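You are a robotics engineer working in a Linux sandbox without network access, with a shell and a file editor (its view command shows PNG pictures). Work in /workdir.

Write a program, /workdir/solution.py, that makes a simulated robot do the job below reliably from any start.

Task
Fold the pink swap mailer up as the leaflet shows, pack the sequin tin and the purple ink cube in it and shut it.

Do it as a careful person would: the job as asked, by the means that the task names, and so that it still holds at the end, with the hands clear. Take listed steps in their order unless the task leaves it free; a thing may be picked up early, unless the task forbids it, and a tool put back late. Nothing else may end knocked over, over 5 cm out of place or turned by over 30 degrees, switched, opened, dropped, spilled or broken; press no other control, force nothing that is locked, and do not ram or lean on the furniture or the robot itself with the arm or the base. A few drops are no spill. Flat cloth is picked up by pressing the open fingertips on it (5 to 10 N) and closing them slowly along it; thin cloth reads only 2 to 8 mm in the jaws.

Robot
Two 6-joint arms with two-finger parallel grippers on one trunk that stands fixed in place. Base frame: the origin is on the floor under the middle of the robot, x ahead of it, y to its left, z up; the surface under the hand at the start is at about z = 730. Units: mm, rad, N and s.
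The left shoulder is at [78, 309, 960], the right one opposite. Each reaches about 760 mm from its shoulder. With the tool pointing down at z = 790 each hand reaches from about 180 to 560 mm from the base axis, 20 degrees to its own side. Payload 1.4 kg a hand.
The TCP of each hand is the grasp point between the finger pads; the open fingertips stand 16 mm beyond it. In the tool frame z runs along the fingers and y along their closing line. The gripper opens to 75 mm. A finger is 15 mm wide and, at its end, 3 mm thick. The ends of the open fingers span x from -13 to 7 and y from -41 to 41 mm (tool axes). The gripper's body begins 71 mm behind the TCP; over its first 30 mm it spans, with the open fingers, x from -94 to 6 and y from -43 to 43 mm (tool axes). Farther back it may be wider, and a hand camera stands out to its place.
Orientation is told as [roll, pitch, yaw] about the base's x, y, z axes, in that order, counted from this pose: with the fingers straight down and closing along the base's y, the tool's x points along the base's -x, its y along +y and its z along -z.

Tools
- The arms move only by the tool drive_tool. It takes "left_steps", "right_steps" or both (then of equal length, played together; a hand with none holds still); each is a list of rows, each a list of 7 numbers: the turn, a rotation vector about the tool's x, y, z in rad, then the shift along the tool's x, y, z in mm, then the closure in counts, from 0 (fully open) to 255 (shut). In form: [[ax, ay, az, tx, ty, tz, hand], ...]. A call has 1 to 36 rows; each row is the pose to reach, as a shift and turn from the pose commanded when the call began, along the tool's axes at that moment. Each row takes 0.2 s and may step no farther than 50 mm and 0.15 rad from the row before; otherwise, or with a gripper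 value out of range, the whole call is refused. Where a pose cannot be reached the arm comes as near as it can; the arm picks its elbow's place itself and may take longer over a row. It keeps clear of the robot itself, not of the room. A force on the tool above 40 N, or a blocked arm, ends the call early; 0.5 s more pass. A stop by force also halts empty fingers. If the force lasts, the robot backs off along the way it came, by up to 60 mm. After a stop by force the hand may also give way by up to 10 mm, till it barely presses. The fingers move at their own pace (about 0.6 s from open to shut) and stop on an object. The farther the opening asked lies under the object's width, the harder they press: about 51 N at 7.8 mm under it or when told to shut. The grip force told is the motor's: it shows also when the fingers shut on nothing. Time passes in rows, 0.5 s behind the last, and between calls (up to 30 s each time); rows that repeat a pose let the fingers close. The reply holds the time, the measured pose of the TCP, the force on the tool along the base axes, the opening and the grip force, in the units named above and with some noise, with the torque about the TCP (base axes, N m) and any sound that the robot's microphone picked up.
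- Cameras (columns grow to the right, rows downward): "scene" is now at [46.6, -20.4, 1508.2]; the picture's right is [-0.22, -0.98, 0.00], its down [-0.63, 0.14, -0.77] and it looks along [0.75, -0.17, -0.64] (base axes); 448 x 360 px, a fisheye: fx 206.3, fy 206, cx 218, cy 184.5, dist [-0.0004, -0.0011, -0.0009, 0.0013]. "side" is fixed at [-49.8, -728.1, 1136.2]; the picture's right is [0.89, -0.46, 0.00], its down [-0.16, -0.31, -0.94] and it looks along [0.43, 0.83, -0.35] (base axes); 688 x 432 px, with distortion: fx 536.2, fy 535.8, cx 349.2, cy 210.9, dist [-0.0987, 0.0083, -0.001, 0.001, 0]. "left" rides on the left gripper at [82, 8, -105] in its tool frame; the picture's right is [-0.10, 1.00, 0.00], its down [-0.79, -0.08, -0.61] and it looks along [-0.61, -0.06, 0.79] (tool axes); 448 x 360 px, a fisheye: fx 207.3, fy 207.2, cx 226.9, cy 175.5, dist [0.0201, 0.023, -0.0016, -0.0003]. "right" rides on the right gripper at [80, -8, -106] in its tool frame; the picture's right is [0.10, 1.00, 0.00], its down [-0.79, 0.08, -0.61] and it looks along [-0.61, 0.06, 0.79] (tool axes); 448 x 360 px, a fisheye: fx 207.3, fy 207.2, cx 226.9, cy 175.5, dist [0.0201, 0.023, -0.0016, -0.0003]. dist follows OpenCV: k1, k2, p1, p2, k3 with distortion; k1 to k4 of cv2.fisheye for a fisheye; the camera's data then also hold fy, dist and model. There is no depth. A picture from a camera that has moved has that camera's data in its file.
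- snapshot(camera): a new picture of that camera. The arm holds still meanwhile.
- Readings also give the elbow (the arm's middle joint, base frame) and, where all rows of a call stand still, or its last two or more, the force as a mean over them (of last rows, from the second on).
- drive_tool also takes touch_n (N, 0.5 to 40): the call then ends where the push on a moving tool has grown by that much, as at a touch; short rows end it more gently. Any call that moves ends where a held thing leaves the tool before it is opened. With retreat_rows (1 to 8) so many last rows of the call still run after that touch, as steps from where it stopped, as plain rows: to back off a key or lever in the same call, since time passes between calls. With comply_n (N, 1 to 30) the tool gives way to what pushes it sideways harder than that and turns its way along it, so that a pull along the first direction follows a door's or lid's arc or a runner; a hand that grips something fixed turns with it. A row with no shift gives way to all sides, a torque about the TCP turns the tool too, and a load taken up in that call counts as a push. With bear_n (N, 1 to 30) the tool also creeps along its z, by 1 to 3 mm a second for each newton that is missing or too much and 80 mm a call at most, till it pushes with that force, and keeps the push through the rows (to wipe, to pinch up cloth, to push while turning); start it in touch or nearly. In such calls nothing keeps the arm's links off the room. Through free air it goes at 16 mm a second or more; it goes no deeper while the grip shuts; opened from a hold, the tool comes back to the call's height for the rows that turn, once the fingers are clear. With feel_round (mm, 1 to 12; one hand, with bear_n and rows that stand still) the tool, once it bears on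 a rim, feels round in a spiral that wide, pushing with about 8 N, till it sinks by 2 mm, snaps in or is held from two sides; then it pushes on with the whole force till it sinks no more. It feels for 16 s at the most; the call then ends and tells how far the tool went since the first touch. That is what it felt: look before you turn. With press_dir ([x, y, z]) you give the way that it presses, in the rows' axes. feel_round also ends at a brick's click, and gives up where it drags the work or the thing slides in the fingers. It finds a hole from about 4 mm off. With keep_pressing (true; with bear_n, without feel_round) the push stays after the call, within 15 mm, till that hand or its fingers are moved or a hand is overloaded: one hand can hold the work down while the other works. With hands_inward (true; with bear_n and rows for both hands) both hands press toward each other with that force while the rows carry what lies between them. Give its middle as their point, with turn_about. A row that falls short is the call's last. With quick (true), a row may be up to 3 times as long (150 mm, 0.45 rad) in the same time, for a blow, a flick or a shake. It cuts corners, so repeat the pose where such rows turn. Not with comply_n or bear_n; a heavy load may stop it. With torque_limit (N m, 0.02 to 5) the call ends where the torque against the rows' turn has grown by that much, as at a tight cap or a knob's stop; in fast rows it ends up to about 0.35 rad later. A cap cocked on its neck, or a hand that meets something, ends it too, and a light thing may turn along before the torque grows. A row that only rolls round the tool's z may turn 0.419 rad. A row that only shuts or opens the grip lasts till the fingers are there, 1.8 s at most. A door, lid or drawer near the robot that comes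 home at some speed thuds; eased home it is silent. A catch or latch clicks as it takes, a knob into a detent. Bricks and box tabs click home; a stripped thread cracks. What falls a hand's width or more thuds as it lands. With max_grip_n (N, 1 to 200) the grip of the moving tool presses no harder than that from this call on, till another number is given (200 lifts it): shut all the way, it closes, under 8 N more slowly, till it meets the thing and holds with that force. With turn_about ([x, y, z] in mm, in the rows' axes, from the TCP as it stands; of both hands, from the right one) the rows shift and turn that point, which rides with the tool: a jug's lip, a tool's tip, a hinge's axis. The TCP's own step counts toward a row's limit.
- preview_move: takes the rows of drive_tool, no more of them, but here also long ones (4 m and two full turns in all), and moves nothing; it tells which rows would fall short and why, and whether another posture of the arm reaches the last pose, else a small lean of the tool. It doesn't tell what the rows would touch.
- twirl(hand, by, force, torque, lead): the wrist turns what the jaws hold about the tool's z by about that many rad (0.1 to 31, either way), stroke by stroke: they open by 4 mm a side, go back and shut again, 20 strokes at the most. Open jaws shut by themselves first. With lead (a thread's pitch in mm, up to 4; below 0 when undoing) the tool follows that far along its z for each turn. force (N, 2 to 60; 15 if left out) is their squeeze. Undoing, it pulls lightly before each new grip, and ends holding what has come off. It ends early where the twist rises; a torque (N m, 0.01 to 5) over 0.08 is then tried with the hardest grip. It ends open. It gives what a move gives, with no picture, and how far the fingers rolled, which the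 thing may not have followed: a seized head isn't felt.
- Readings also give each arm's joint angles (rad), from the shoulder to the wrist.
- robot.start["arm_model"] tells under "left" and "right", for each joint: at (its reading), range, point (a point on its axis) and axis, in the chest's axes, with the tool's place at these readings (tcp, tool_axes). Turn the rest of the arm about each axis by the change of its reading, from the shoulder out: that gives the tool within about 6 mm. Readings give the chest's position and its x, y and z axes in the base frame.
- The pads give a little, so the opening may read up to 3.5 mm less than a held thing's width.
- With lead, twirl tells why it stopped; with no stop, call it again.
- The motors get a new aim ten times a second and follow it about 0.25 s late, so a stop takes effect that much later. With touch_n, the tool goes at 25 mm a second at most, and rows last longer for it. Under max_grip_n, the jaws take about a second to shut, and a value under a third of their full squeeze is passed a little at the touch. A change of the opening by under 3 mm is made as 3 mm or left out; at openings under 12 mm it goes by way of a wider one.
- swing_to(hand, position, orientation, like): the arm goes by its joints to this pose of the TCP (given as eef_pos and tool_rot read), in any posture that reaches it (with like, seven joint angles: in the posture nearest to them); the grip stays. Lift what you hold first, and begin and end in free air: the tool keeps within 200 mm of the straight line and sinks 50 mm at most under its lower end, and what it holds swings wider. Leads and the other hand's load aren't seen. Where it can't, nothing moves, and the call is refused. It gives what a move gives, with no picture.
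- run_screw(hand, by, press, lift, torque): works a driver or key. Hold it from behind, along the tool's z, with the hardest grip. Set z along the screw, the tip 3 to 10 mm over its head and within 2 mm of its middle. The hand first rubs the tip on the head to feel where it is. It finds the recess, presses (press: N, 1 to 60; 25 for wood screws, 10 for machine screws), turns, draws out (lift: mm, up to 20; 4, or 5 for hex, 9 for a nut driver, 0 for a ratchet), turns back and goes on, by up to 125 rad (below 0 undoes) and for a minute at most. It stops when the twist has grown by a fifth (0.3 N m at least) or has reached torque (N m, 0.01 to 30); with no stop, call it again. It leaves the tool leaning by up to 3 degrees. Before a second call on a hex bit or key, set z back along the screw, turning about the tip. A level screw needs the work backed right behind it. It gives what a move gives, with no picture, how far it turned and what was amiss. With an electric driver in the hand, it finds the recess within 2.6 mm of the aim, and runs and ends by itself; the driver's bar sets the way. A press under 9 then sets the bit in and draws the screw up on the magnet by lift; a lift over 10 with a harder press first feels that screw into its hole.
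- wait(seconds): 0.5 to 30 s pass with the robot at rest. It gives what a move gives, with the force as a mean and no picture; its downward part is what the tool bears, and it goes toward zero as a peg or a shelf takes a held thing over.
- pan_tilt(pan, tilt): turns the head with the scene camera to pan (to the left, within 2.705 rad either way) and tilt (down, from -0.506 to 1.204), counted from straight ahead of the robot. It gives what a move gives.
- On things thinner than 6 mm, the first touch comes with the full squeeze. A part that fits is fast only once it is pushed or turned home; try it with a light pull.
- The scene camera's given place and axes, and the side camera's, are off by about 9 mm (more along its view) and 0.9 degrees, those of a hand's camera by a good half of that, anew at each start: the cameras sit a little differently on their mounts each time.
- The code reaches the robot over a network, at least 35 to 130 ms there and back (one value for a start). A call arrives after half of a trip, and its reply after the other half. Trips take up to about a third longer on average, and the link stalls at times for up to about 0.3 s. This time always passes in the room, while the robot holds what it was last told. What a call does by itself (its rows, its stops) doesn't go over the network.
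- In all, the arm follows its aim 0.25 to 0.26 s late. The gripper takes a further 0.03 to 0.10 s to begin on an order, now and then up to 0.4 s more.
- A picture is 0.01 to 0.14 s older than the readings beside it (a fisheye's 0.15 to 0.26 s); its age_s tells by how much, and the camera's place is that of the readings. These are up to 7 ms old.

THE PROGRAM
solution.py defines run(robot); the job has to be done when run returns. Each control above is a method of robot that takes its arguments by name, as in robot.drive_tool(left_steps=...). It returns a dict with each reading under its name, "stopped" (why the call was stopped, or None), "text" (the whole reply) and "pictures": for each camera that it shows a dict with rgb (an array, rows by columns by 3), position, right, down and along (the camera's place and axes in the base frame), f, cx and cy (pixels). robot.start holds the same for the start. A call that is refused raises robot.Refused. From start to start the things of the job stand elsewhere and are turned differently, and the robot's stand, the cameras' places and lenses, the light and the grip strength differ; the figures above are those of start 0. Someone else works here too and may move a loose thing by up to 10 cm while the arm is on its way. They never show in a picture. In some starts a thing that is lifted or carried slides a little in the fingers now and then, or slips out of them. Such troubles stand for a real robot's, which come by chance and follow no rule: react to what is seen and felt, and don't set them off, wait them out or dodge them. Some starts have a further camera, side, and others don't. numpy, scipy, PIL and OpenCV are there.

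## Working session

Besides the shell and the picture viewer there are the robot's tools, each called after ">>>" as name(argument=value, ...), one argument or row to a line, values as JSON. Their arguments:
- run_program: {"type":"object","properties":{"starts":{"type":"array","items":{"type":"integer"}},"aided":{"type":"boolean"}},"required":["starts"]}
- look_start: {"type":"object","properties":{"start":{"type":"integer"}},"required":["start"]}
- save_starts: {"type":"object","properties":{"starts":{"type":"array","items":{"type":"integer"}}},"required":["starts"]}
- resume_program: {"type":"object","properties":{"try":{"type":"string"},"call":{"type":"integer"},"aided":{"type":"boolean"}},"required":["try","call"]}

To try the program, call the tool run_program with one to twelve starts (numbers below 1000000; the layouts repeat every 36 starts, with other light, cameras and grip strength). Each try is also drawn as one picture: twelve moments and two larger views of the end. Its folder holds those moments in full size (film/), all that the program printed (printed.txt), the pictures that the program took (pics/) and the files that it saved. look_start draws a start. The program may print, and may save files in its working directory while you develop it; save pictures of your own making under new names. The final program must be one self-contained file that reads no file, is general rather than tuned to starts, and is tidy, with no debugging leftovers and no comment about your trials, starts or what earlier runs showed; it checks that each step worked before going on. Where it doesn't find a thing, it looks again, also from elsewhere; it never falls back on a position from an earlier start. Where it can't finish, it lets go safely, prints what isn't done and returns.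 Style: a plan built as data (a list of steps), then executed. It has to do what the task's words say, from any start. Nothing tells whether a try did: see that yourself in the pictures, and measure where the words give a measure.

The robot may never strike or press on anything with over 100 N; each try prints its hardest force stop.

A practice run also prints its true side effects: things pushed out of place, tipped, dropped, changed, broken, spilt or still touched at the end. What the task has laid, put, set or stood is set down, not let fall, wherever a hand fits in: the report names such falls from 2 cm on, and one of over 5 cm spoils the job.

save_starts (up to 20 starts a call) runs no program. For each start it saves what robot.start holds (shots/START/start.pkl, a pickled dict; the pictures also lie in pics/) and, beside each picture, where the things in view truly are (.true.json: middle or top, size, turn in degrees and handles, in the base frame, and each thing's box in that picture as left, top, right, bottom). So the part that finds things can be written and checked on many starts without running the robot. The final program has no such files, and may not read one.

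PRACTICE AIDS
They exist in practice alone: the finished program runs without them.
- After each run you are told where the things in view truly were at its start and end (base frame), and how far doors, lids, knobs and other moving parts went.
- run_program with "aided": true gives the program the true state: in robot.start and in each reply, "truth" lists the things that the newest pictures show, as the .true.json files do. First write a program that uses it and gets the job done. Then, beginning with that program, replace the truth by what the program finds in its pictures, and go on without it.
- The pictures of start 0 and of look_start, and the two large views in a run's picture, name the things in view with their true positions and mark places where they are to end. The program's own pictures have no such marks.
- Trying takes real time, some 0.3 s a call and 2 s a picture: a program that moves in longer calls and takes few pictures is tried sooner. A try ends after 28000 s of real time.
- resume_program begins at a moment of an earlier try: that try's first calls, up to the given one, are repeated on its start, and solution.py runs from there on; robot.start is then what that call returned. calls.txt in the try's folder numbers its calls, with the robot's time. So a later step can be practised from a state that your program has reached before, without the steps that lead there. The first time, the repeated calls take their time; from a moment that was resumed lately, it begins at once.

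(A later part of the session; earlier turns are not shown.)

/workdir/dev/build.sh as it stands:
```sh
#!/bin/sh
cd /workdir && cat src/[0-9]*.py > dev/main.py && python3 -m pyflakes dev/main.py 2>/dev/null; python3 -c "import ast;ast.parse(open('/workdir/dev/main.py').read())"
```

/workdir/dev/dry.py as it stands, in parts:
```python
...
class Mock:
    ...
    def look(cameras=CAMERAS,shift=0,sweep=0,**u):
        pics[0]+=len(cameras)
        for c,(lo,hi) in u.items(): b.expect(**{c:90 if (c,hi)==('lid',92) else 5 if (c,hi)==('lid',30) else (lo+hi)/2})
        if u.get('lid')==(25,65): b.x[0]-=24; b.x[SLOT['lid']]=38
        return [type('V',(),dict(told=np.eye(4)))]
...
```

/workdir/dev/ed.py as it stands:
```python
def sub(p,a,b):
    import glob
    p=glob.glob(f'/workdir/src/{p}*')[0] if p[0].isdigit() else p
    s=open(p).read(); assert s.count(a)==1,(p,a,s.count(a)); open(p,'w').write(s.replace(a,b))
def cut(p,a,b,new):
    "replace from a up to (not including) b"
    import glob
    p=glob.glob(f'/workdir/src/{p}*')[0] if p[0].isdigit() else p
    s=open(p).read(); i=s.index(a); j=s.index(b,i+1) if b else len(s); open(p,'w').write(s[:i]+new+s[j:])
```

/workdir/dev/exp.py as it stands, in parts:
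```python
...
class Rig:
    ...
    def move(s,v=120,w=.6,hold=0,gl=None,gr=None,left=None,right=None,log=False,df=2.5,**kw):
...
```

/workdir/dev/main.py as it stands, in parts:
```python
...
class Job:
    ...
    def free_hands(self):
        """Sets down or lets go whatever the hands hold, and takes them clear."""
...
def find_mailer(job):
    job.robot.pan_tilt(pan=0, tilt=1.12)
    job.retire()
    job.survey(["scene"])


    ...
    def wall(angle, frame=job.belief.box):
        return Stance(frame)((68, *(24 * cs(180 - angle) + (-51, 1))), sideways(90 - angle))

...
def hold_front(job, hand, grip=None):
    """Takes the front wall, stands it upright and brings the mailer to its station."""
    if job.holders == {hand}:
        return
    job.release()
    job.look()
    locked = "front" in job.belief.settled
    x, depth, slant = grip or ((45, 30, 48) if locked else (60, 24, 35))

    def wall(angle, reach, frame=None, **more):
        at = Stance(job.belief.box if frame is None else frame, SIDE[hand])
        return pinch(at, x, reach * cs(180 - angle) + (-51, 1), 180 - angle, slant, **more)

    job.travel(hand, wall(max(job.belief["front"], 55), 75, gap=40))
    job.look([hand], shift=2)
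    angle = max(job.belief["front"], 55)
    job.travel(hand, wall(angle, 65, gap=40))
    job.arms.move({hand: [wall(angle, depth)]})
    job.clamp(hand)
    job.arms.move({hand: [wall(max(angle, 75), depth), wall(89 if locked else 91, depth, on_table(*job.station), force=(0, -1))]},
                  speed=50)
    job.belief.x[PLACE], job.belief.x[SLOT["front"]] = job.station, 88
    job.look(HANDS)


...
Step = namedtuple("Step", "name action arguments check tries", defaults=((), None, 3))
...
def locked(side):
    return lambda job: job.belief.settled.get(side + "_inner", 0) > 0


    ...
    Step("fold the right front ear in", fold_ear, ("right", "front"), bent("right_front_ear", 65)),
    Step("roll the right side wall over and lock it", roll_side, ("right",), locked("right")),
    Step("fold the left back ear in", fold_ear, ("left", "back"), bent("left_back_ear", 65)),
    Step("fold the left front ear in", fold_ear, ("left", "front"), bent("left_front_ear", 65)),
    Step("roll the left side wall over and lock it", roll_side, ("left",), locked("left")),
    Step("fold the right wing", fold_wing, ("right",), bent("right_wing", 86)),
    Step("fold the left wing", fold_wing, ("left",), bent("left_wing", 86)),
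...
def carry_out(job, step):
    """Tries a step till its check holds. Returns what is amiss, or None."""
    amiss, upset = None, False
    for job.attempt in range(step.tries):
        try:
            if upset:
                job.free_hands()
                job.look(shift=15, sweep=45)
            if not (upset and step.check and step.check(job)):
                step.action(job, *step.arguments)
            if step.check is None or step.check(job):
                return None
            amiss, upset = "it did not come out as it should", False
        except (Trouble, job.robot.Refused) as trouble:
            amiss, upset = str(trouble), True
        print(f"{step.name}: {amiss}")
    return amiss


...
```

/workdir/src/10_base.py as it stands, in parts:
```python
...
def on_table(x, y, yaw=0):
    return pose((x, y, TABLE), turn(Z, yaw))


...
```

```bash
cd /workdir && sed -n 23,99p src/10_base.py; sed -n 1,94p src/20_arm.py; cat src/45_things.py
```

```text
CELL = 5  # of the map of the table
GROUND = np.stack(np.broadcast_arrays(np.arange(100, 900, CELL)[:, None], np.arange(-650, 650, CELL), TABLE), -1)


class Trouble(Exception):
    """A step cannot go on as it was meant to."""


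def first(choices, lack):
    for choice in choices:
        return choice
    raise Trouble(lack)


# ---------------------------------------------------------------- geometry

def pose(place=(0, 0, 0), axes=np.eye(3)):
    T = np.eye(4)
    T[:3, :3], T[:3, 3] = axes, place
    return T


def inv(T):
    return pose(-T[:3, :3].T @ T[:3, 3], T[:3, :3].T)


def apply(T, points):
    return np.asarray(points, float) @ T[:3, :3].T + T[:3, 3]


def spin(vector):
    return cv2.Rodrigues(np.asarray(vector, float))[0]


def turn(axis, degrees):
    return spin(axis * np.radians(degrees))


def rotvec(R):
    return Rotation.from_matrix(R).as_rotvec()


def blend(A, B, t):
    axes = spin(t * rotvec(B[:3, :3] @ A[:3, :3].T)) @ A[:3, :3]
    return pose(A[:3, 3] + t * (B[:3, 3] - A[:3, 3]), axes)


def on_table(x, y, yaw=0):
    return pose((x, y, TABLE), turn(Z, yaw))


def cell(points):
    """The rows and columns of the table's map in which the points lie."""
    index = np.round((np.asarray(points)[..., :2] - GROUND[0, 0, :2]) / CELL).astype(int)
    return tuple(np.clip(index, 0, np.subtract(GROUND.shape[:2], 1)).T)


def cs(degrees):
    return np.array([np.cos(np.radians(degrees)), np.sin(np.radians(degrees))])


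def heading(v):
    return np.degrees(np.arctan2(v[1], v[0]))


def wrap(degrees, period=360):
    return (degrees + period / 2) % period - period / 2


def norm(v):
    return np.linalg.norm(v, axis=-1)


def unit(v):
    return v / (norm(v)[..., None] + 1e-12)


# ---------------------------------------------------------------- the arms

SHOULDER = {"left": np.array([60., 300, 960]), "right": np.array([60., -300, 960])}
LINKS = np.array([(0, 0, 0), (20, 0, 0), (0, 0, 264), (-60, 0, 245), (0, 0, 74), (0, 0, 0), (44, 0, 166.)])
AXES = np.array([Z, Y, Y, Y, X, Z, 0 * Z])
LIMITS = np.array([(-2.5, 2.5), (-1.536, 2.059), (.035, 3.054), (-1.536, 1.536), (-1.536, 1.536), (-2.059, 2.059)])
MID_POSTURE = np.array([0, .7, 1.4, .7, 0, 0, 0])
STIFFNESS = np.array([80, 80, 80, 10, 10, 10]) * 1000.  # of the joints, N mm per rad
SWAY = np.array([500, 450, 350, 250, 200, 100])  # about how far each joint moves the hand, mm per rad
NO_ERROR = np.zeros((7, 8))  # for each joint and the tool: a turn, a shift, a gain and a sag
TIP = np.array([1.25, 0, 16])  # middle of the fingers' end, in the tool frame

# Balls (x, y, z, radius) that cover the arm, by the index of the frame that carries them.
BALLS = {index: np.array(balls, float) for index, balls in {
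    6: [(1, 0, 10, 7), (-6, 0, -14, 13), (-20, 0, -45, 24), (-6, 32, -78, 10), (-6, -32, -78, 10),
        (-86, 33, -78, 11), (-86, -33, -78, 11), (-44, 0, -85, 32), (-44, 0, -120, 33), (-44, 0, -155, 33),
        (10, 0, -120, 10), (35, 0, -120, 7), (60, 0, -120, 7), (88, 0, -118, 20)],
    3: [(-3, 12, 9, 39), (-3, -12, 9, 39), (-72, 12, 55, 22), (-72, -12, 55, 22), (-72, 12, 89, 22),
        (-72, -12, 89, 22), (-35, 0, 57, 31)],
    2: [(-48, 0, 196, 34), (-46, 0, 145, 34), (-34, 0, 87, 40), (-8, 0, 31, 36)],
    1: [(0, 0, z, 38) for z in (60, 110, 160, 210, 264)]}.items()}
RADII = np.concatenate([balls[:, 3] for balls in BALLS.values()])
BEHIND_PALM = slice(7, None)


def arm_frames(hand, q, error=NO_ERROR):
    """The frames of the six joints and of the tool."""
    q = np.append(q, 0)
    bend = q - MID_POSTURE
    angles = q + error[:, 6] * bend + error[:, 7] * bend ** 2 / 2
    T, frames = pose(SHOULDER[hand]), []
    for link, axis, angle, e in zip(LINKS, AXES, angles, error):
        T = T @ pose(link + e[3:6], spin(e[:3]) @ spin(axis * angle))
        frames.append(T)
    return frames


def joints_for(hand, T):
    """The joint angles that read as tool pose T, and how far they are from the nearest limit."""
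    R = T[:3, :3]
    wrist = T[:3, 3] - R @ LINKS[6] - SHOULDER[hand]
    swing = np.arctan2(wrist[1], wrist[0])
    out, across, up = spin(-swing * Z) @ R
    pitch = np.arctan2(out[2], up[2]) % (2 * np.pi)
    r = np.hypot(*wrist[:2]) - LINKS[1, 0] - LINKS[4, 2] * np.sin(pitch)
    z = wrist[2] - LINKS[4, 2] * np.cos(pitch)
    upper, fore = norm(LINKS[2:4])
    cosine = (r * r + z * z - upper ** 2 - fore ** 2) / (2 * upper * fore)
    bend = np.arccos(np.clip(cosine, -1, 1))
    lift = np.arctan2(r, z) - np.arctan2(fore * np.sin(bend), upper + fore * np.cos(bend))
    elbow = bend + np.arctan2(-LINKS[3, 0], LINKS[3, 2])
    q = np.array([swing, lift, elbow, pitch - lift - elbow, -np.arcsin(np.clip(across[2], -1, 1)),
                  np.arctan2(across[0], across[1])])
    return q, min(*(q - LIMITS[:, 0]), *(LIMITS[:, 1] - q), bend - .2 - max(cosine - 1, 0))


def levers(frames, point):
    """How the point moves with each joint (6 x 3)."""
    F = np.array(frames[:6])
    return np.cross(np.einsum("jab,jb->ja", F[:, :3, :3], AXES[:6]), point - F[:, :3, 3])


def error_jacobian(frames, q):
    """How the tool turns and shifts with each of the arm's errors (6 x 56)."""
    J = np.zeros((6, 7, 8))
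    for j, (F, bend) in enumerate(zip(frames, np.append(q, 0) - MID_POSTURE)):
        before = frames[j - 1][:3, :3] if j else np.eye(3)
        axis, reach = F[:3, :3] @ AXES[j], frames[-1][:3, 3] - F[:3, 3]
        J[:3, j, :3], J[3:, j, :3], J[3:, j, 3:6] = before, np.cross(before.T, reach).T, before
        J[:, j, 6:] = np.outer(np.r_[axis, np.cross(axis, reach)], [bend, bend ** 2 / 2])
    return J.reshape(6, -1)


def error_spread():
    spread = np.tile([.0067] * 3 + [.9] * 3 + [.008, .0055], (7, 1))
    spread[:, :3] = np.hypot(spread[:, :3], AXES * np.radians([1.5, 2, 2, 4, 4, 5, 0])[:, None])
    spread[0, 3:6], spread[6, :3], spread[6, 3:6] = 8, .01, 3
    return spread.ravel()


def arm_balls(frames):
    return np.vstack([apply(frames[index], balls[:, :3]) for index, balls in BALLS.items()])


def gap_between(a, b, fingers=True):
    """Between two arms. The robot's own guard, which goes by the readings, does not count finger against finger."""
    gaps = norm(a[:, None] - b) - RADII - RADII[:, None]
    return gaps.min() if fingers else min(gaps[3:].min(), gaps[:, 3:].min())


def gap_to_pedestal(balls):
    beyond = balls[:, ::2] - (164, 865)
    return (norm(np.maximum(beyond, 0)) + np.minimum(beyond.max(1), 0) - RADII).min()

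# A pattern that a thing's top makes in one tint, the contrast below which it is noise, and if only sharp detail counts.
Cue = namedtuple("Cue", "pattern tint contrast sharp")


class Thing:
    """Something to pack. It is told by the patterns on its top, and from the card by its tint."""
    FINE, WINDOW = 4, (43, 43)  # pixels to a cell of the map, and of a pattern

    def __init__(self, name, width, height, square, tint, *cues):
        self.name, self.width, self.height, self.square = name, width, height, square
        self.tint, self.cues, self.yaws = tint, cues, np.arange(15) * (6 if square else 12)

    def match(self, cue, tint):
        """How like the cue the tint is, for each yaw and each place."""
        def filtered(image):
            return cv2.GaussianBlur(image, (0, 0), 1.2) - cue.sharp * cv2.GaussianBlur(image, (0, 0), 3)

        tint, steps = filtered(tint), (np.indices(self.WINDOW) - self.WINDOW[0] // 2) * CELL / self.FINE
        spread = np.sqrt(abs(cv2.blur(tint ** 2, self.WINDOW) - cv2.blur(tint, self.WINDOW) ** 2) + cue.contrast ** 2)
        shapes = [filtered(np.float32(cue.pattern(*abs(np.tensordot(turn(Z, -yaw)[:2, :2], steps, 1)))))
                  for yaw in self.yaws]
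        return np.array([cv2.filter2D(tint, -1, (s - s.mean()) / s.std() / s.size) for s in shapes]) / spread

    def sightings(self, view, cells):
        """The likeliest places among those cells of the map: likeness (up to 1) and (x, y, yaw)."""
        ground = cv2.resize(GROUND + self.height * Z, None, fx=self.FINE, fy=self.FINE)
        pixels = view.project(ground)
        known, scores = sample(view.known, pixels), 0
        share = cv2.blur(known, self.WINDOW)
        for cue in self.cues:
            tint = known * sample(view.logs @ cue.tint, pixels)
            scores += self.match(cue, tint + (1 - known) * cv2.blur(tint, self.WINDOW) / (share + 1e-3))
        score = scores.max(0) / len(self.cues) * (share > .6) * np.kron(cells, np.ones((self.FINE, self.FINE)))
        for _ in range(3):
            i, j = np.unravel_index(score.argmax(), score.shape)
            yield score[i, j], np.array([*ground[i, j, :2], self.yaws[scores[:, i, j].argmax()]])
            score *= norm(ground - ground[i, j]) > self.width


TIN = Thing("sequin tin", 48, 18, False, -ROSY,
            Cue(lambda x, y: (np.hypot(x, y) < 22.5) - 1.8 * (x < 16) * (y < 6), TEAL, .012, False),
            Cue(lambda x, y: (abs(np.hypot(x, y) - 23.2) < 1.1) + .8 * (x < 16) * (y < 6), RED, .01, True))
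CUBE = Thing("ink cube", 33, 15, True, PURPLE, Cue(lambda x, y: np.maximum(x, y) < 17, PURPLE, .12, False))
```

```bash
cd /workdir && cat src/40_view.py src/50_belief.py; awk 'length>120' dev/main.py | wc -l; awk '{print length}' dev/main.py | sort -n | tail -1
```

```text
# ---------------------------------------------------------------- pictures

Edges = namedtuple("Edges", "panel point pixel normal outer")
# Tints, as weights for the logarithms of red, green and blue.
RED, ROSY, PURPLE, TEAL = np.float32([(1, 0, 0), (.6, -1, .4), (0, -1, 1), (-1, .3, .7)])


def sample(image, pixels):
    pixels = np.float32(pixels)
    return cv2.remap(image, pixels[..., 0], pixels[..., 1], cv2.INTER_LINEAR)


def distance_to(cells):
    return CELL * cv2.distanceTransform(np.uint8(~cells), cv2.DIST_L2, 5).clip(0, 1e3)


class View:
    """One picture from a fisheye camera. T is where that camera is believed to have been."""

    def __init__(self, name, data, q=None):
        self.name, self.q, self.rgb = name, q, data["rgb"]
        self.focal, self.centre = np.array([data["f"], data["fy"]]), np.array([data["cx"], data["cy"]])
        self.lens = np.r_[np.asarray(data["dist"])[::-1], 1]
        axes = Rotation.from_matrix(np.column_stack([data["right"], data["down"], data["along"]])).as_matrix()
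        self.T = self.told = pose(data["position"], axes)
        self.smooth = cv2.GaussianBlur(np.float32(self.rgb), (0, 0), .7)
        red, green, blue = cv2.split(self.smooth)
        self.layers = cv2.merge([red, .6 * red + .4 * blue - green])
        self.logs = np.log(self.smooth + 12)
        self.pink = np.clip((np.minimum(self.logs @ ROSY, self.logs @ PURPLE + .25) - .05) / .1, -1, 1)
        self.pink *= np.minimum(self.smooth.max(2) / 30, 1)
        rows, columns = np.indices(red.shape)
        in_lens = np.hypot(columns - self.centre[0], rows - self.centre[1]) < 1.1 * self.focal[0]
        glare = cv2.morphologyEx(np.uint8((red > 248) & (green > 232)), cv2.MORPH_OPEN, np.ones((5, 5)))
        self.known = np.float32(in_lens & (glare == 0))

    def project(self, points, T=None):
        local = apply(inv(self.T if T is None else T), points)
        angle = np.minimum(np.arctan2(norm(local[..., :2]), local[..., 2]), 2)
        return self.centre + self.focal * unit(local[..., :2]) * (angle * np.polyval(self.lens, angle ** 2))[..., None]

    def hide_arm(self, frames, gap, own):
        """Marks the pixels that an arm covers as telling nothing."""
        for part in gripper_parts(round(gap)):
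            points = apply(frames[-1], part)
            if apply(inv(self.T), points)[:, 2].min() > 0:
                hull = cv2.convexHull(np.int32(self.project(points)))
                cv2.fillPoly(self.known, [hull], 0)
                cv2.polylines(self.known, [hull], True, 0, 3 if own else 5)
        if not own:
            balls = arm_balls(frames)[BEHIND_PALM]
            for ball, pixel, radius in zip(apply(inv(self.T), balls), self.project(balls), RADII[BEHIND_PALM]):
                size = self.focal[0] * (radius + 8) / norm(ball)
                if ball[2] > 0:
                    cv2.circle(self.known, (int(pixel[0]), int(pixel[1])), int(size), 0, -1)

    def silhouette(self, frames):
        mask = np.zeros(self.pink.shape, np.uint8)
        pixels = np.int32(16 * self.project(np.vstack([apply(F, rim) for F, rim in zip(frames, CARD.rims)])))
        for rim in np.split(pixels, np.cumsum([len(rim) for rim in CARD.rims])[:-1]):
            if norm(rim / 16 - self.centre).min() < 1.2 * self.focal[0]:
                cv2.fillPoly(mask, [rim], 255, shift=4)
        return mask

    def edges(self, frames, angles, mask):
        """The points on the card's rims and bent creases that this picture should show."""
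        F, eye = frames[CARD.owner], self.T[:3, 3]
        point = np.einsum("nab,nb->na", F[:, :3, :3], CARD.marks) + F[:, :3, 3]
        point += .5 * F[:, :3, 2] * np.sign(((eye - point) * F[:, :3, 2]).sum(1))[:, None]
        pixel = self.project(point)
        along = self.project(point + np.einsum("nab,nb->na", F[:, :3, :3], CARD.along)) - pixel
        normal = unit(along)[:, ::-1] * (1, -1)
        flanks = pixel[:, None] + np.array([-2.5, 2.5])[:, None] * normal[:, None]
        card = sample(mask, flanks) > 127
        keep = (card.any(1) & (sample(self.known, flanks).min(1) > .9) & ~CARD.hides(frames, point, eye)
                & ~(CARD.on_crease & (abs(angles[CARD.owner - 1]) < 30)))
        normal[~card[:, 0]] *= -1
        return Edges(CARD.owner[keep], point[keep], pixel[keep], normal[keep], ~card.all(1)[keep])

    def seek(self, edges, reach):
        """For each edge point: how far off the edge shows within its reach (pixels), and how plainly (0 to 1)."""
        reach = np.broadcast_to(reach, len(edges.pixel))[:, None]
        steps = np.arange(-np.ceil(reach.max()) - 2, np.ceil(reach.max()) + 2.1, .5)
        spots = edges.pixel[:, None] + steps[:, None] * edges.normal[:, None]
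        values, pink, known = sample(self.layers, spots), sample(self.pink, spots), sample(self.known, spots)
        drop = values[:, 1:-5] - values[:, 5:-1]
        inner = abs(drop[..., 0]) / (values[:, 3:-3, 0].mean(1, keepdims=True) + 20) / .2
        outer = drop[..., 1] / (values[:, :-6, 0] + 20) / .1 * (pink[:, :-6] > -.3) * (pink[:, 6:] < .8)
        strength = np.where(edges.outer[:, None], outer, inner) * (known[:, :-6] * known[:, 6:] > .9)
        before, here, after = strength[:, :-2], strength[:, 1:-1], strength[:, 2:]
        offset = steps[4:-4] + np.clip(.25 * (after - before) / (2 * here - before - after + 1e-6), -.25, .25)
        plain = np.minimum(here, 1) * (here >= before) * (here >= after) * (abs(offset) <= reach)
        best = np.arange(len(plain)), (plain * (1 - .5 * (offset / reach) ** 2)).argmax(1)
        return offset[best], plain[best]

    def likeness(self, frames, angles):
        """How well the mailer in that shape explains this picture."""
        mask = self.silhouette(frames)
        pixels_per_mm = self.focal[0] / max(norm(frames[0, :3, 3] - self.T[:3, 3]), 170)
        score = float((self.pink * self.known)[mask > 0].sum()) / (40 * pixels_per_mm)
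        edges = self.edges(frames, angles, mask)
        if len(edges.pixel):
            offset, plain = self.seek(edges, 3)
            score += pixels_per_mm * (plain * (1 - offset ** 2 / 14) - .35).sum()
        return score

    def slopes(self, points, normals):
        """How far each point's picture moves along its normal for a shift along x, y and z."""
        moved = self.project(points[:, None] + .1 * np.eye(3)) - self.project(points)[:, None]
        return 10 * (moved * normals[:, None]).sum(2)


def camera_mount(view, mount, gap):
    """Where a hand camera truly sits, from the outline of its own open fingers."""
    marks = []
    for sign in (1, -1):
        marks += [(6.5, sign * (gap / 2 + np.interp(z, (-52, -12, 16), (24.6, 7.7, 2.5))), z, 0, sign, .17 + .23 * (z < -12))
                  for z in np.r_[np.linspace(13, -9, 8), np.linspace(-18, -44, 8)]]
        marks += [(-4 - .95 * (16 - z), sign * gap / 2, z, 0, -sign, 0) for z in np.linspace(13, 2, 8)]
        marks += [(6.5, sign * (gap / 2 + y), 16, 0, 0, 1) for y in (.8, 1, 1.2, 1.4)]
    points, outward = np.hsplit(np.array(marks), 2)
    along = np.where(outward[:, 2:] == 0, (.95, 0, 1), np.cross(X, outward))
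    grey, shift = cv2.GaussianBlur(np.float32(view.rgb).mean(2), (0, 0), .5), np.zeros(3)
    for stage, reach in enumerate((9, 5, 10, 3, 3)):
        T = pose(shift) @ mount
        pixel = view.project(points, T)
        normal = unit(view.project(points + .1 * along, T) - pixel)[:, ::-1] * (1, -1)
        normal *= np.sign(((view.project(points + .1 * outward, T) - pixel) * normal).sum(1))[:, None]
        steps = np.arange(-reach - 2, reach + 2.01, .25)
        values = sample(grey, pixel[:, None] + steps[:, None] * normal[:, None])
        rise = (values[:, 12:-4] - values[:, 4:-12]) * (values[:, :-16] < 90)
        near = abs(np.arange(rise.shape[1]) - rise.argmax(1)[:, None]) < 8
        weight = np.maximum(rise - .6 * rise.max(1, keepdims=True), 0) * near + 1e-9
        found = pixel + (weight @ steps[8:-8] / weight.sum(1))[:, None] * normal
        use = (rise.max(1) > 15) & ((outward[:, 2] < 1) | (stage > 1))
        shift = least_squares(lambda s: np.r_[((view.project(points, pose(s) @ mount) - found) * normal).sum(1)[use], s / 8],
                              shift, loss="soft_l1", f_scale=.5).x
    return pose(shift) @ mount


# ---------------------------------------------------------------- the running estimate

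PLACE, TILT, ANGLES = slice(0, 3), slice(3, 6), slice(6, 22)
ERRORS = {"left": slice(22, 78), "right": slice(78, 134), "scene": slice(134, 140)}
SLOT = {name: ANGLES.start + k for k, name in enumerate(CREASES)}
SHAKE = np.array([.0008] * 3 + [.8] * 3)  # of a camera, from one picture to the next


class Belief:
    """A Kalman filter over the mailer's place (x, y, yaw), lift and tilt, its creases, and the robot's errors."""

    def __init__(self):
        spread = np.r_[np.ones(ANGLES.stop), error_spread(), error_spread(), [.016] * 3, [10] * 3]
        self.x, self.P = np.zeros(len(spread)), np.diag(spread ** 2)
        self.mount = {}
        self.settled = dict.fromkeys(CREASES, 0.)  # creases that lie flat or are locked

    def __getitem__(self, crease):
        return self.x[SLOT[crease]]

    @property
    def box(self):
        return on_table(*self.x[PLACE])

    def spread(self, crease):
        return np.sqrt(self.P[SLOT[crease], SLOT[crease]])

    def error(self, hand):
        return self.x[ERRORS[hand]].reshape(NO_ERROR.shape)

    def panels(self, x=None):
        x = self.x if x is None else x
        lift, *tilt = x[TILT]
        return CARD.frames(on_table(*x[PLACE]) @ pose(lift * Z, spin(np.radians([*tilt, 0]))), x[ANGLES])

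    def point(self, panel, flat):
        return apply(self.panels()[CARD.names.index(panel)], flat)

    def doubt(self, slots, spread, value=None):
        """Forgets what was known about these numbers, but for a value and its spread."""
        slots = np.atleast_1d(np.arange(len(self.x))[slots])
        self.P[slots], self.P[:, slots] = 0, 0
        self.P[slots, slots] = np.square(spread)
        if value is not None:
            self.x[slots] = value

    def expect(self, spread=8, **angles):
        for crease, value in angles.items():
            self.settled.pop(crease, None)
            self.doubt(SLOT[crease], spread, value)

    def loosen(self, by):
        """The free creases may have turned by up to that much. Returns their ranges."""
        free = {crease: self[crease] for crease in CREASES if by and crease not in self.settled}
        self.expect(by / 3, **free)
        return {crease: (angle - by, angle + by) for crease, angle in free.items()}

    def allow(self, shift, held):
        """The mailer may have moved by about this many mm since the last look."""
        self.P[PLACE, PLACE] += np.diag(np.square([shift, shift, shift / 2]))
        self.P[ANGLES, ANGLES] += np.eye(len(CREASES)) * min(shift, 4) ** 2
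        self.doubt(TILT, [3, 3, 2] if held else [.3, .15, .15], 0)
        for crease, value in self.settled.items():
            self.doubt(SLOT[crease], 2 if held or value else .5, value)

    def aim(self, view):
        """Sets the view's camera pose. Returns its pivot and how it turns and shifts with the errors."""
        if view.name == "scene":
            error = self.x[ERRORS["scene"]]
            view.T = pose(view.told[:3, 3] + error[3:], spin(error[:3]) @ view.told[:3, :3])
            return view.T[:3, 3], np.eye(6)
        frames = arm_frames(view.name, view.q, self.error(view.name))
        view.T = frames[-1] @ self.mount[view.name]
        return frames[-1][:3, 3], error_jacobian(frames, view.q)

    def likeness(self, views, x=None):
        x = self.x if x is None else x
        frames = self.panels(x)
        return sum(view.likeness(frames, x[ANGLES]) for view in views)

    def scan(self, views, slot, values):
        """Tries the values for one number and keeps the one that fits the pictures best."""
        scores = []
        for value in values:
            x = self.x.copy()
            x[slot] = value
            scores.append(self.likeness(views, x) - .03 * abs(value - self.x[slot]))
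        self.x[slot] = values[int(np.argmax(scores))]

    def measure(self, view, shake, reach):
        """The edges' offsets in one picture, how they change with the state and the shake, and the share found."""
        pivot, by_error = self.aim(view)
        view.T = pose(pivot + shake[3:], spin(shake[:3])) @ pose(-pivot) @ view.T
        frames = self.panels()
        edges = view.edges(frames, self.x[ANGLES], view.silhouette(frames))
        if len(edges.pixel) < 5:
            return None
        slope = view.slopes(edges.point, edges.normal)
        axes = np.einsum("kab,kb->ka", frames[:, :3, :3], CARD.axes)
        hinges = np.einsum("kab,kb->ka", frames[:, :3, :3], CARD.hinges) + frames[:, :3, 3]
        moment = np.cross(edges.point[:, None] - hinges, slope[:, None]) * np.pi / 180
        by_shake = -np.c_[np.cross(edges.point - pivot, slope), slope]
        J = np.zeros((len(slope), len(self.x)))
        J[:, PLACE] = np.c_[slope[:, :2], moment[:, 0, 2]]
        J[:, TILT] = np.c_[slope[:, 2], moment[:, 0] @ frames[0, :3, :2]]
        J[:, ANGLES] = ((moment * axes).sum(2) * CARD.moves_with[edges.panel])[:, 1:]
        J[:, ERRORS[view.name]] = by_shake @ by_error
        reach = np.clip(2.5 * np.sqrt(((J @ self.P) * J).sum(1)) + 2, 2.5, reach)
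        offset, plain = view.seek(edges, reach)
        weight = np.where(plain > .25, plain, 0) * np.where(edges.outer, 1, np.minimum(3 / reach, 1) ** 2)
        weight /= 1.5 + (slope ** 2).sum(1)
        return J, by_shake, offset, weight, reach, ((plain > .25) & (abs(offset) < 1.5))[edges.outer]

    def fit(self, views, prior, reaches=(30, 24, 18, 12, 8, 5, 3, 2.5)):
        """Pulls the estimate onto the card's edges. Returns the share of its outline found, and the new covariance."""
        size = len(self.x)
        knowledge = np.diag(np.r_[np.zeros(size), np.tile(SHAKE ** -2, len(views))])
        knowledge[:size, :size] = np.linalg.inv(self.P)
        change, normal, found = np.r_[self.x - prior, np.zeros(6 * len(views))], knowledge, []
        for reach in reaches:
            rows = []
            for k, view in enumerate(views):
                own = slice(size + 6 * k, size + 6 * k + 6)
                seen = self.measure(view, change[own], reach)
                if seen:
                    J = np.zeros((len(seen[0]), len(change)))
                    J[:, :size], J[:, own] = seen[:2]
                    rows.append((J, *seen[2:]))
            if not rows:
                break
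            J, offset, weight, reach, found = (np.concatenate(column) for column in zip(*rows))
            step = np.zeros(len(change))
            for slack in (1, 3, 5):
                trust = weight / (1 + ((offset - J @ step) / np.maximum(reach / slack, .7)) ** 2)
                normal = knowledge + J.T @ (trust[:, None] * J)
                step = np.linalg.solve(normal, J.T @ (trust * offset) - knowledge @ change)
            change += step
            self.x = prior + change[:size]
        for view in views:
            self.aim(view)
        return np.sum(found) / max(len(found), 30), np.linalg.inv(normal)[:size, :size]

    def search(self, view, turned):
        """Finds the mailer anywhere in a picture of the head camera, in its believed shape and turned by so much at most."""
        self.aim(view)
        ground = view.project(GROUND)
        seen, best = np.pad(sample(view.pink * view.known, ground), 60), None
        x, (row, column) = self.x.copy(), cell((400, 0))
        for yaw in wrap(self.x[2] + np.arange(-turned, turned, 5)):
            x[PLACE] = *GROUND[row, column, :2], yaw
            shape = np.float32(sample(view.silhouette(self.panels(x)), ground[row - 60:row + 61, column - 60:column + 61])) / 255
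            pattern = shape - .6 * cv2.GaussianBlur(shape, (0, 0), 5)
            _, score, _, (j, i) = cv2.minMaxLoc(cv2.matchTemplate(seen, pattern, cv2.TM_CCORR))
            best = max(best or (score,), (score, *GROUND[i, j, :2], yaw))
        self.doubt(PLACE, [12, 12, 5], best[1:])

    def update(self, views, unsure):
        """Takes in pictures. unsure gives, for some creases, the range in which they have to be sought."""
        prior = self.x.copy()
        share, P = self.fit(views, prior)
        for crease, (low, high) in unsure.items():
            self.scan(views, SLOT[crease], np.r_[self[crease], np.arange(low, high + 1, 3.)])
            prior[SLOT[crease]] = self[crease]
            share, P = self.fit(views, prior, (12, 8, 5, 3, 2.5))
        return share, P


22
131
```

```bash
cd /workdir && cp -r src /workdir/dev/src_083 && cat > /tmp/e.py <<'EOF'
import sys; sys.path.insert(0,'/workdir/dev')
from ed import *
sub('99','''    Step("roll the right side wall over and lock it", roll_side, ("right",), locked("right")),
''','')
sub('99','''    Step("fold the right wing"''','''    Step("roll the right side wall over and lock it", roll_side, ("right",), locked("right")),
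    Step("fold the right wing"''')
sub('86','x, depth, slant = grip or ((45, 30, 48) if locked else (60, 24, 35))','x, depth, slant = grip or ((45, 30, 48) if job.belief[hand + "_front_ear"] > 45 else (60, 24, 35))')
sub('86','''    locked = "front" in job.belief.settled
''','''    upright = 89 if "front" in job.belief.settled else 91
''')
sub('86','''    job.arms.move({hand: [wall(max(angle, 75), depth), wall(89 if locked else 91, depth, on_table(*job.station), force=(0, -1))]},
                  speed=50)
''','''    standing = wall(upright, depth, on_table(*job.station), force=(0, -1))
    job.arms.move({hand: [wall(max(angle, 75), depth), standing]}, speed=50)
''')
sub('80','''    job.robot.pan_tilt(pan=0, tilt=1.12)
''','''    job.robot.pan_tilt(pan=(0, -.35, .35)[job.attempt], tilt=1.12)
''')
sub('99','''                job.free_hands()
                job.look(shift=15, sweep=45)
''','''                job.free_hands()
                if job.found:
                    job.look(shift=15, sweep=45)
''')
EOF
python3 /tmp/e.py; sh dev/build.sh; grep -n '.\{121,\}' src/*.py
```

```text
src/30_card.py:29:            panels.append(Panel(f"{side}_{name}", parent, (sign * hinge, 0), outline if sign > 0 else mirrored(outline)))
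src/40_view.py:117:        marks += [(6.5, sign * (gap / 2 + np.interp(z, (-52, -12, 16), (24.6, 7.7, 2.5))), z, 0, sign, .17 + .23 * (z < -12))
src/40_view.py:136:        shift = least_squares(lambda s: np.r_[((view.project(points, pose(s) @ mount) - found) * normal).sum(1)[use], s / 8],
src/50_belief.py:144:        """Finds the mailer anywhere in a picture of the head camera, in its believed shape and turned by so much at most."""
src/50_belief.py:151:            shape = np.float32(sample(view.silhouette(self.panels(x)), ground[row - 60:row + 61, column - 60:column + 61])) / 255
src/60_motion.py:40:        return Way(self.frame @ pose(mirror * point - axes @ tip, axes), tip, self.frame[:3, :3] @ (mirror * force), gap)
src/60_motion.py:129:                      if self.reply["stopped"] or any(key.startswith(hand + " hand out of reach") for key in self.reply)]
src/70_job.py:103:        read, beside = arm_balls(arm_frames(hand, q)), arm_balls(self.arms.command(other(hand), self.arms.rows[other(hand)]))
src/82_things.py:51:            job.travel(grasp.hand, steep if job.arms.reaches(grasp.hand, [steep], .3) else holding(place, grasp, 60, 75))
src/82_things.py:86:        ways = [shifted(start._replace(T=blend(start.T, end.T, t)), 4 * t * (1 - t) * bow * X) for t in np.linspace(0, 1, 9)]
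src/82_things.py:89:                and all(norm(track[:, :2] - at[:2]).min() > 60 for each, at in job.things.items() if each is not thing)):
src/82_things.py:103:            for there in itertools.islice(grasps(job, thing, (*spot[:2], outward(grasp.hand, spot)), [grasp.lean], .2), 1):
src/84_walls.py:116:    return at((x, *point), jaws(np.r_[0, cs(slope + 90)], -np.r_[inward, along * cs(slope)]), force=(0, *force), gap=gap)
src/84_walls.py:130:    turning = [wall(72 + 18 * t, blend(job.belief.box, on_table(*goal), t)) for t in np.sin(np.linspace(0, np.pi / 2, 24)) ** 2]
src/86_sides.py:38:            axes = leaning(np.interp(angle, (45, 90, 120, 150), (177, 172, 158, 130)), np.interp(angle, (90, 150), (50, 35)), -105)
src/86_sides.py:87:                                                      (100, 82, 50, 20, 1, (-.8, 0)), (75, 80, 50, 30, 1, (-.8, -.5)))]}, speed=70)
src/86_sides.py:101:        job.belief.settled.update(dict.fromkeys([outer, top, inner, hand + "_front_ear", hand + "_back_ear", "front", "back"], 89))
src/88_lid.py:30:    arms.move({hand: sweep, holder: [arms.aim(holder, force=-.6 * way.force - 2 * Z) for way in sweep]}, speed=60, hold=25)
src/88_lid.py:126:    """The right hand backs the mailer and lowers the lid. The left hand stops it in front, and then bends the tuck in."""
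src/88_lid.py:144:    pushes = [(lid, min(.6 + lid / 30, 1.4) * cs(181 + lid)) for lid in np.linspace(np.clip(belief["lid"], 0, 40), 62, 5)]
src/88_lid.py:164:    arms.move({"left": [drawn_back(on_tuck(63, 115), by) for by in (20, 50)], "right": [behind(80, (-.3, -2))]}, speed=40)
```

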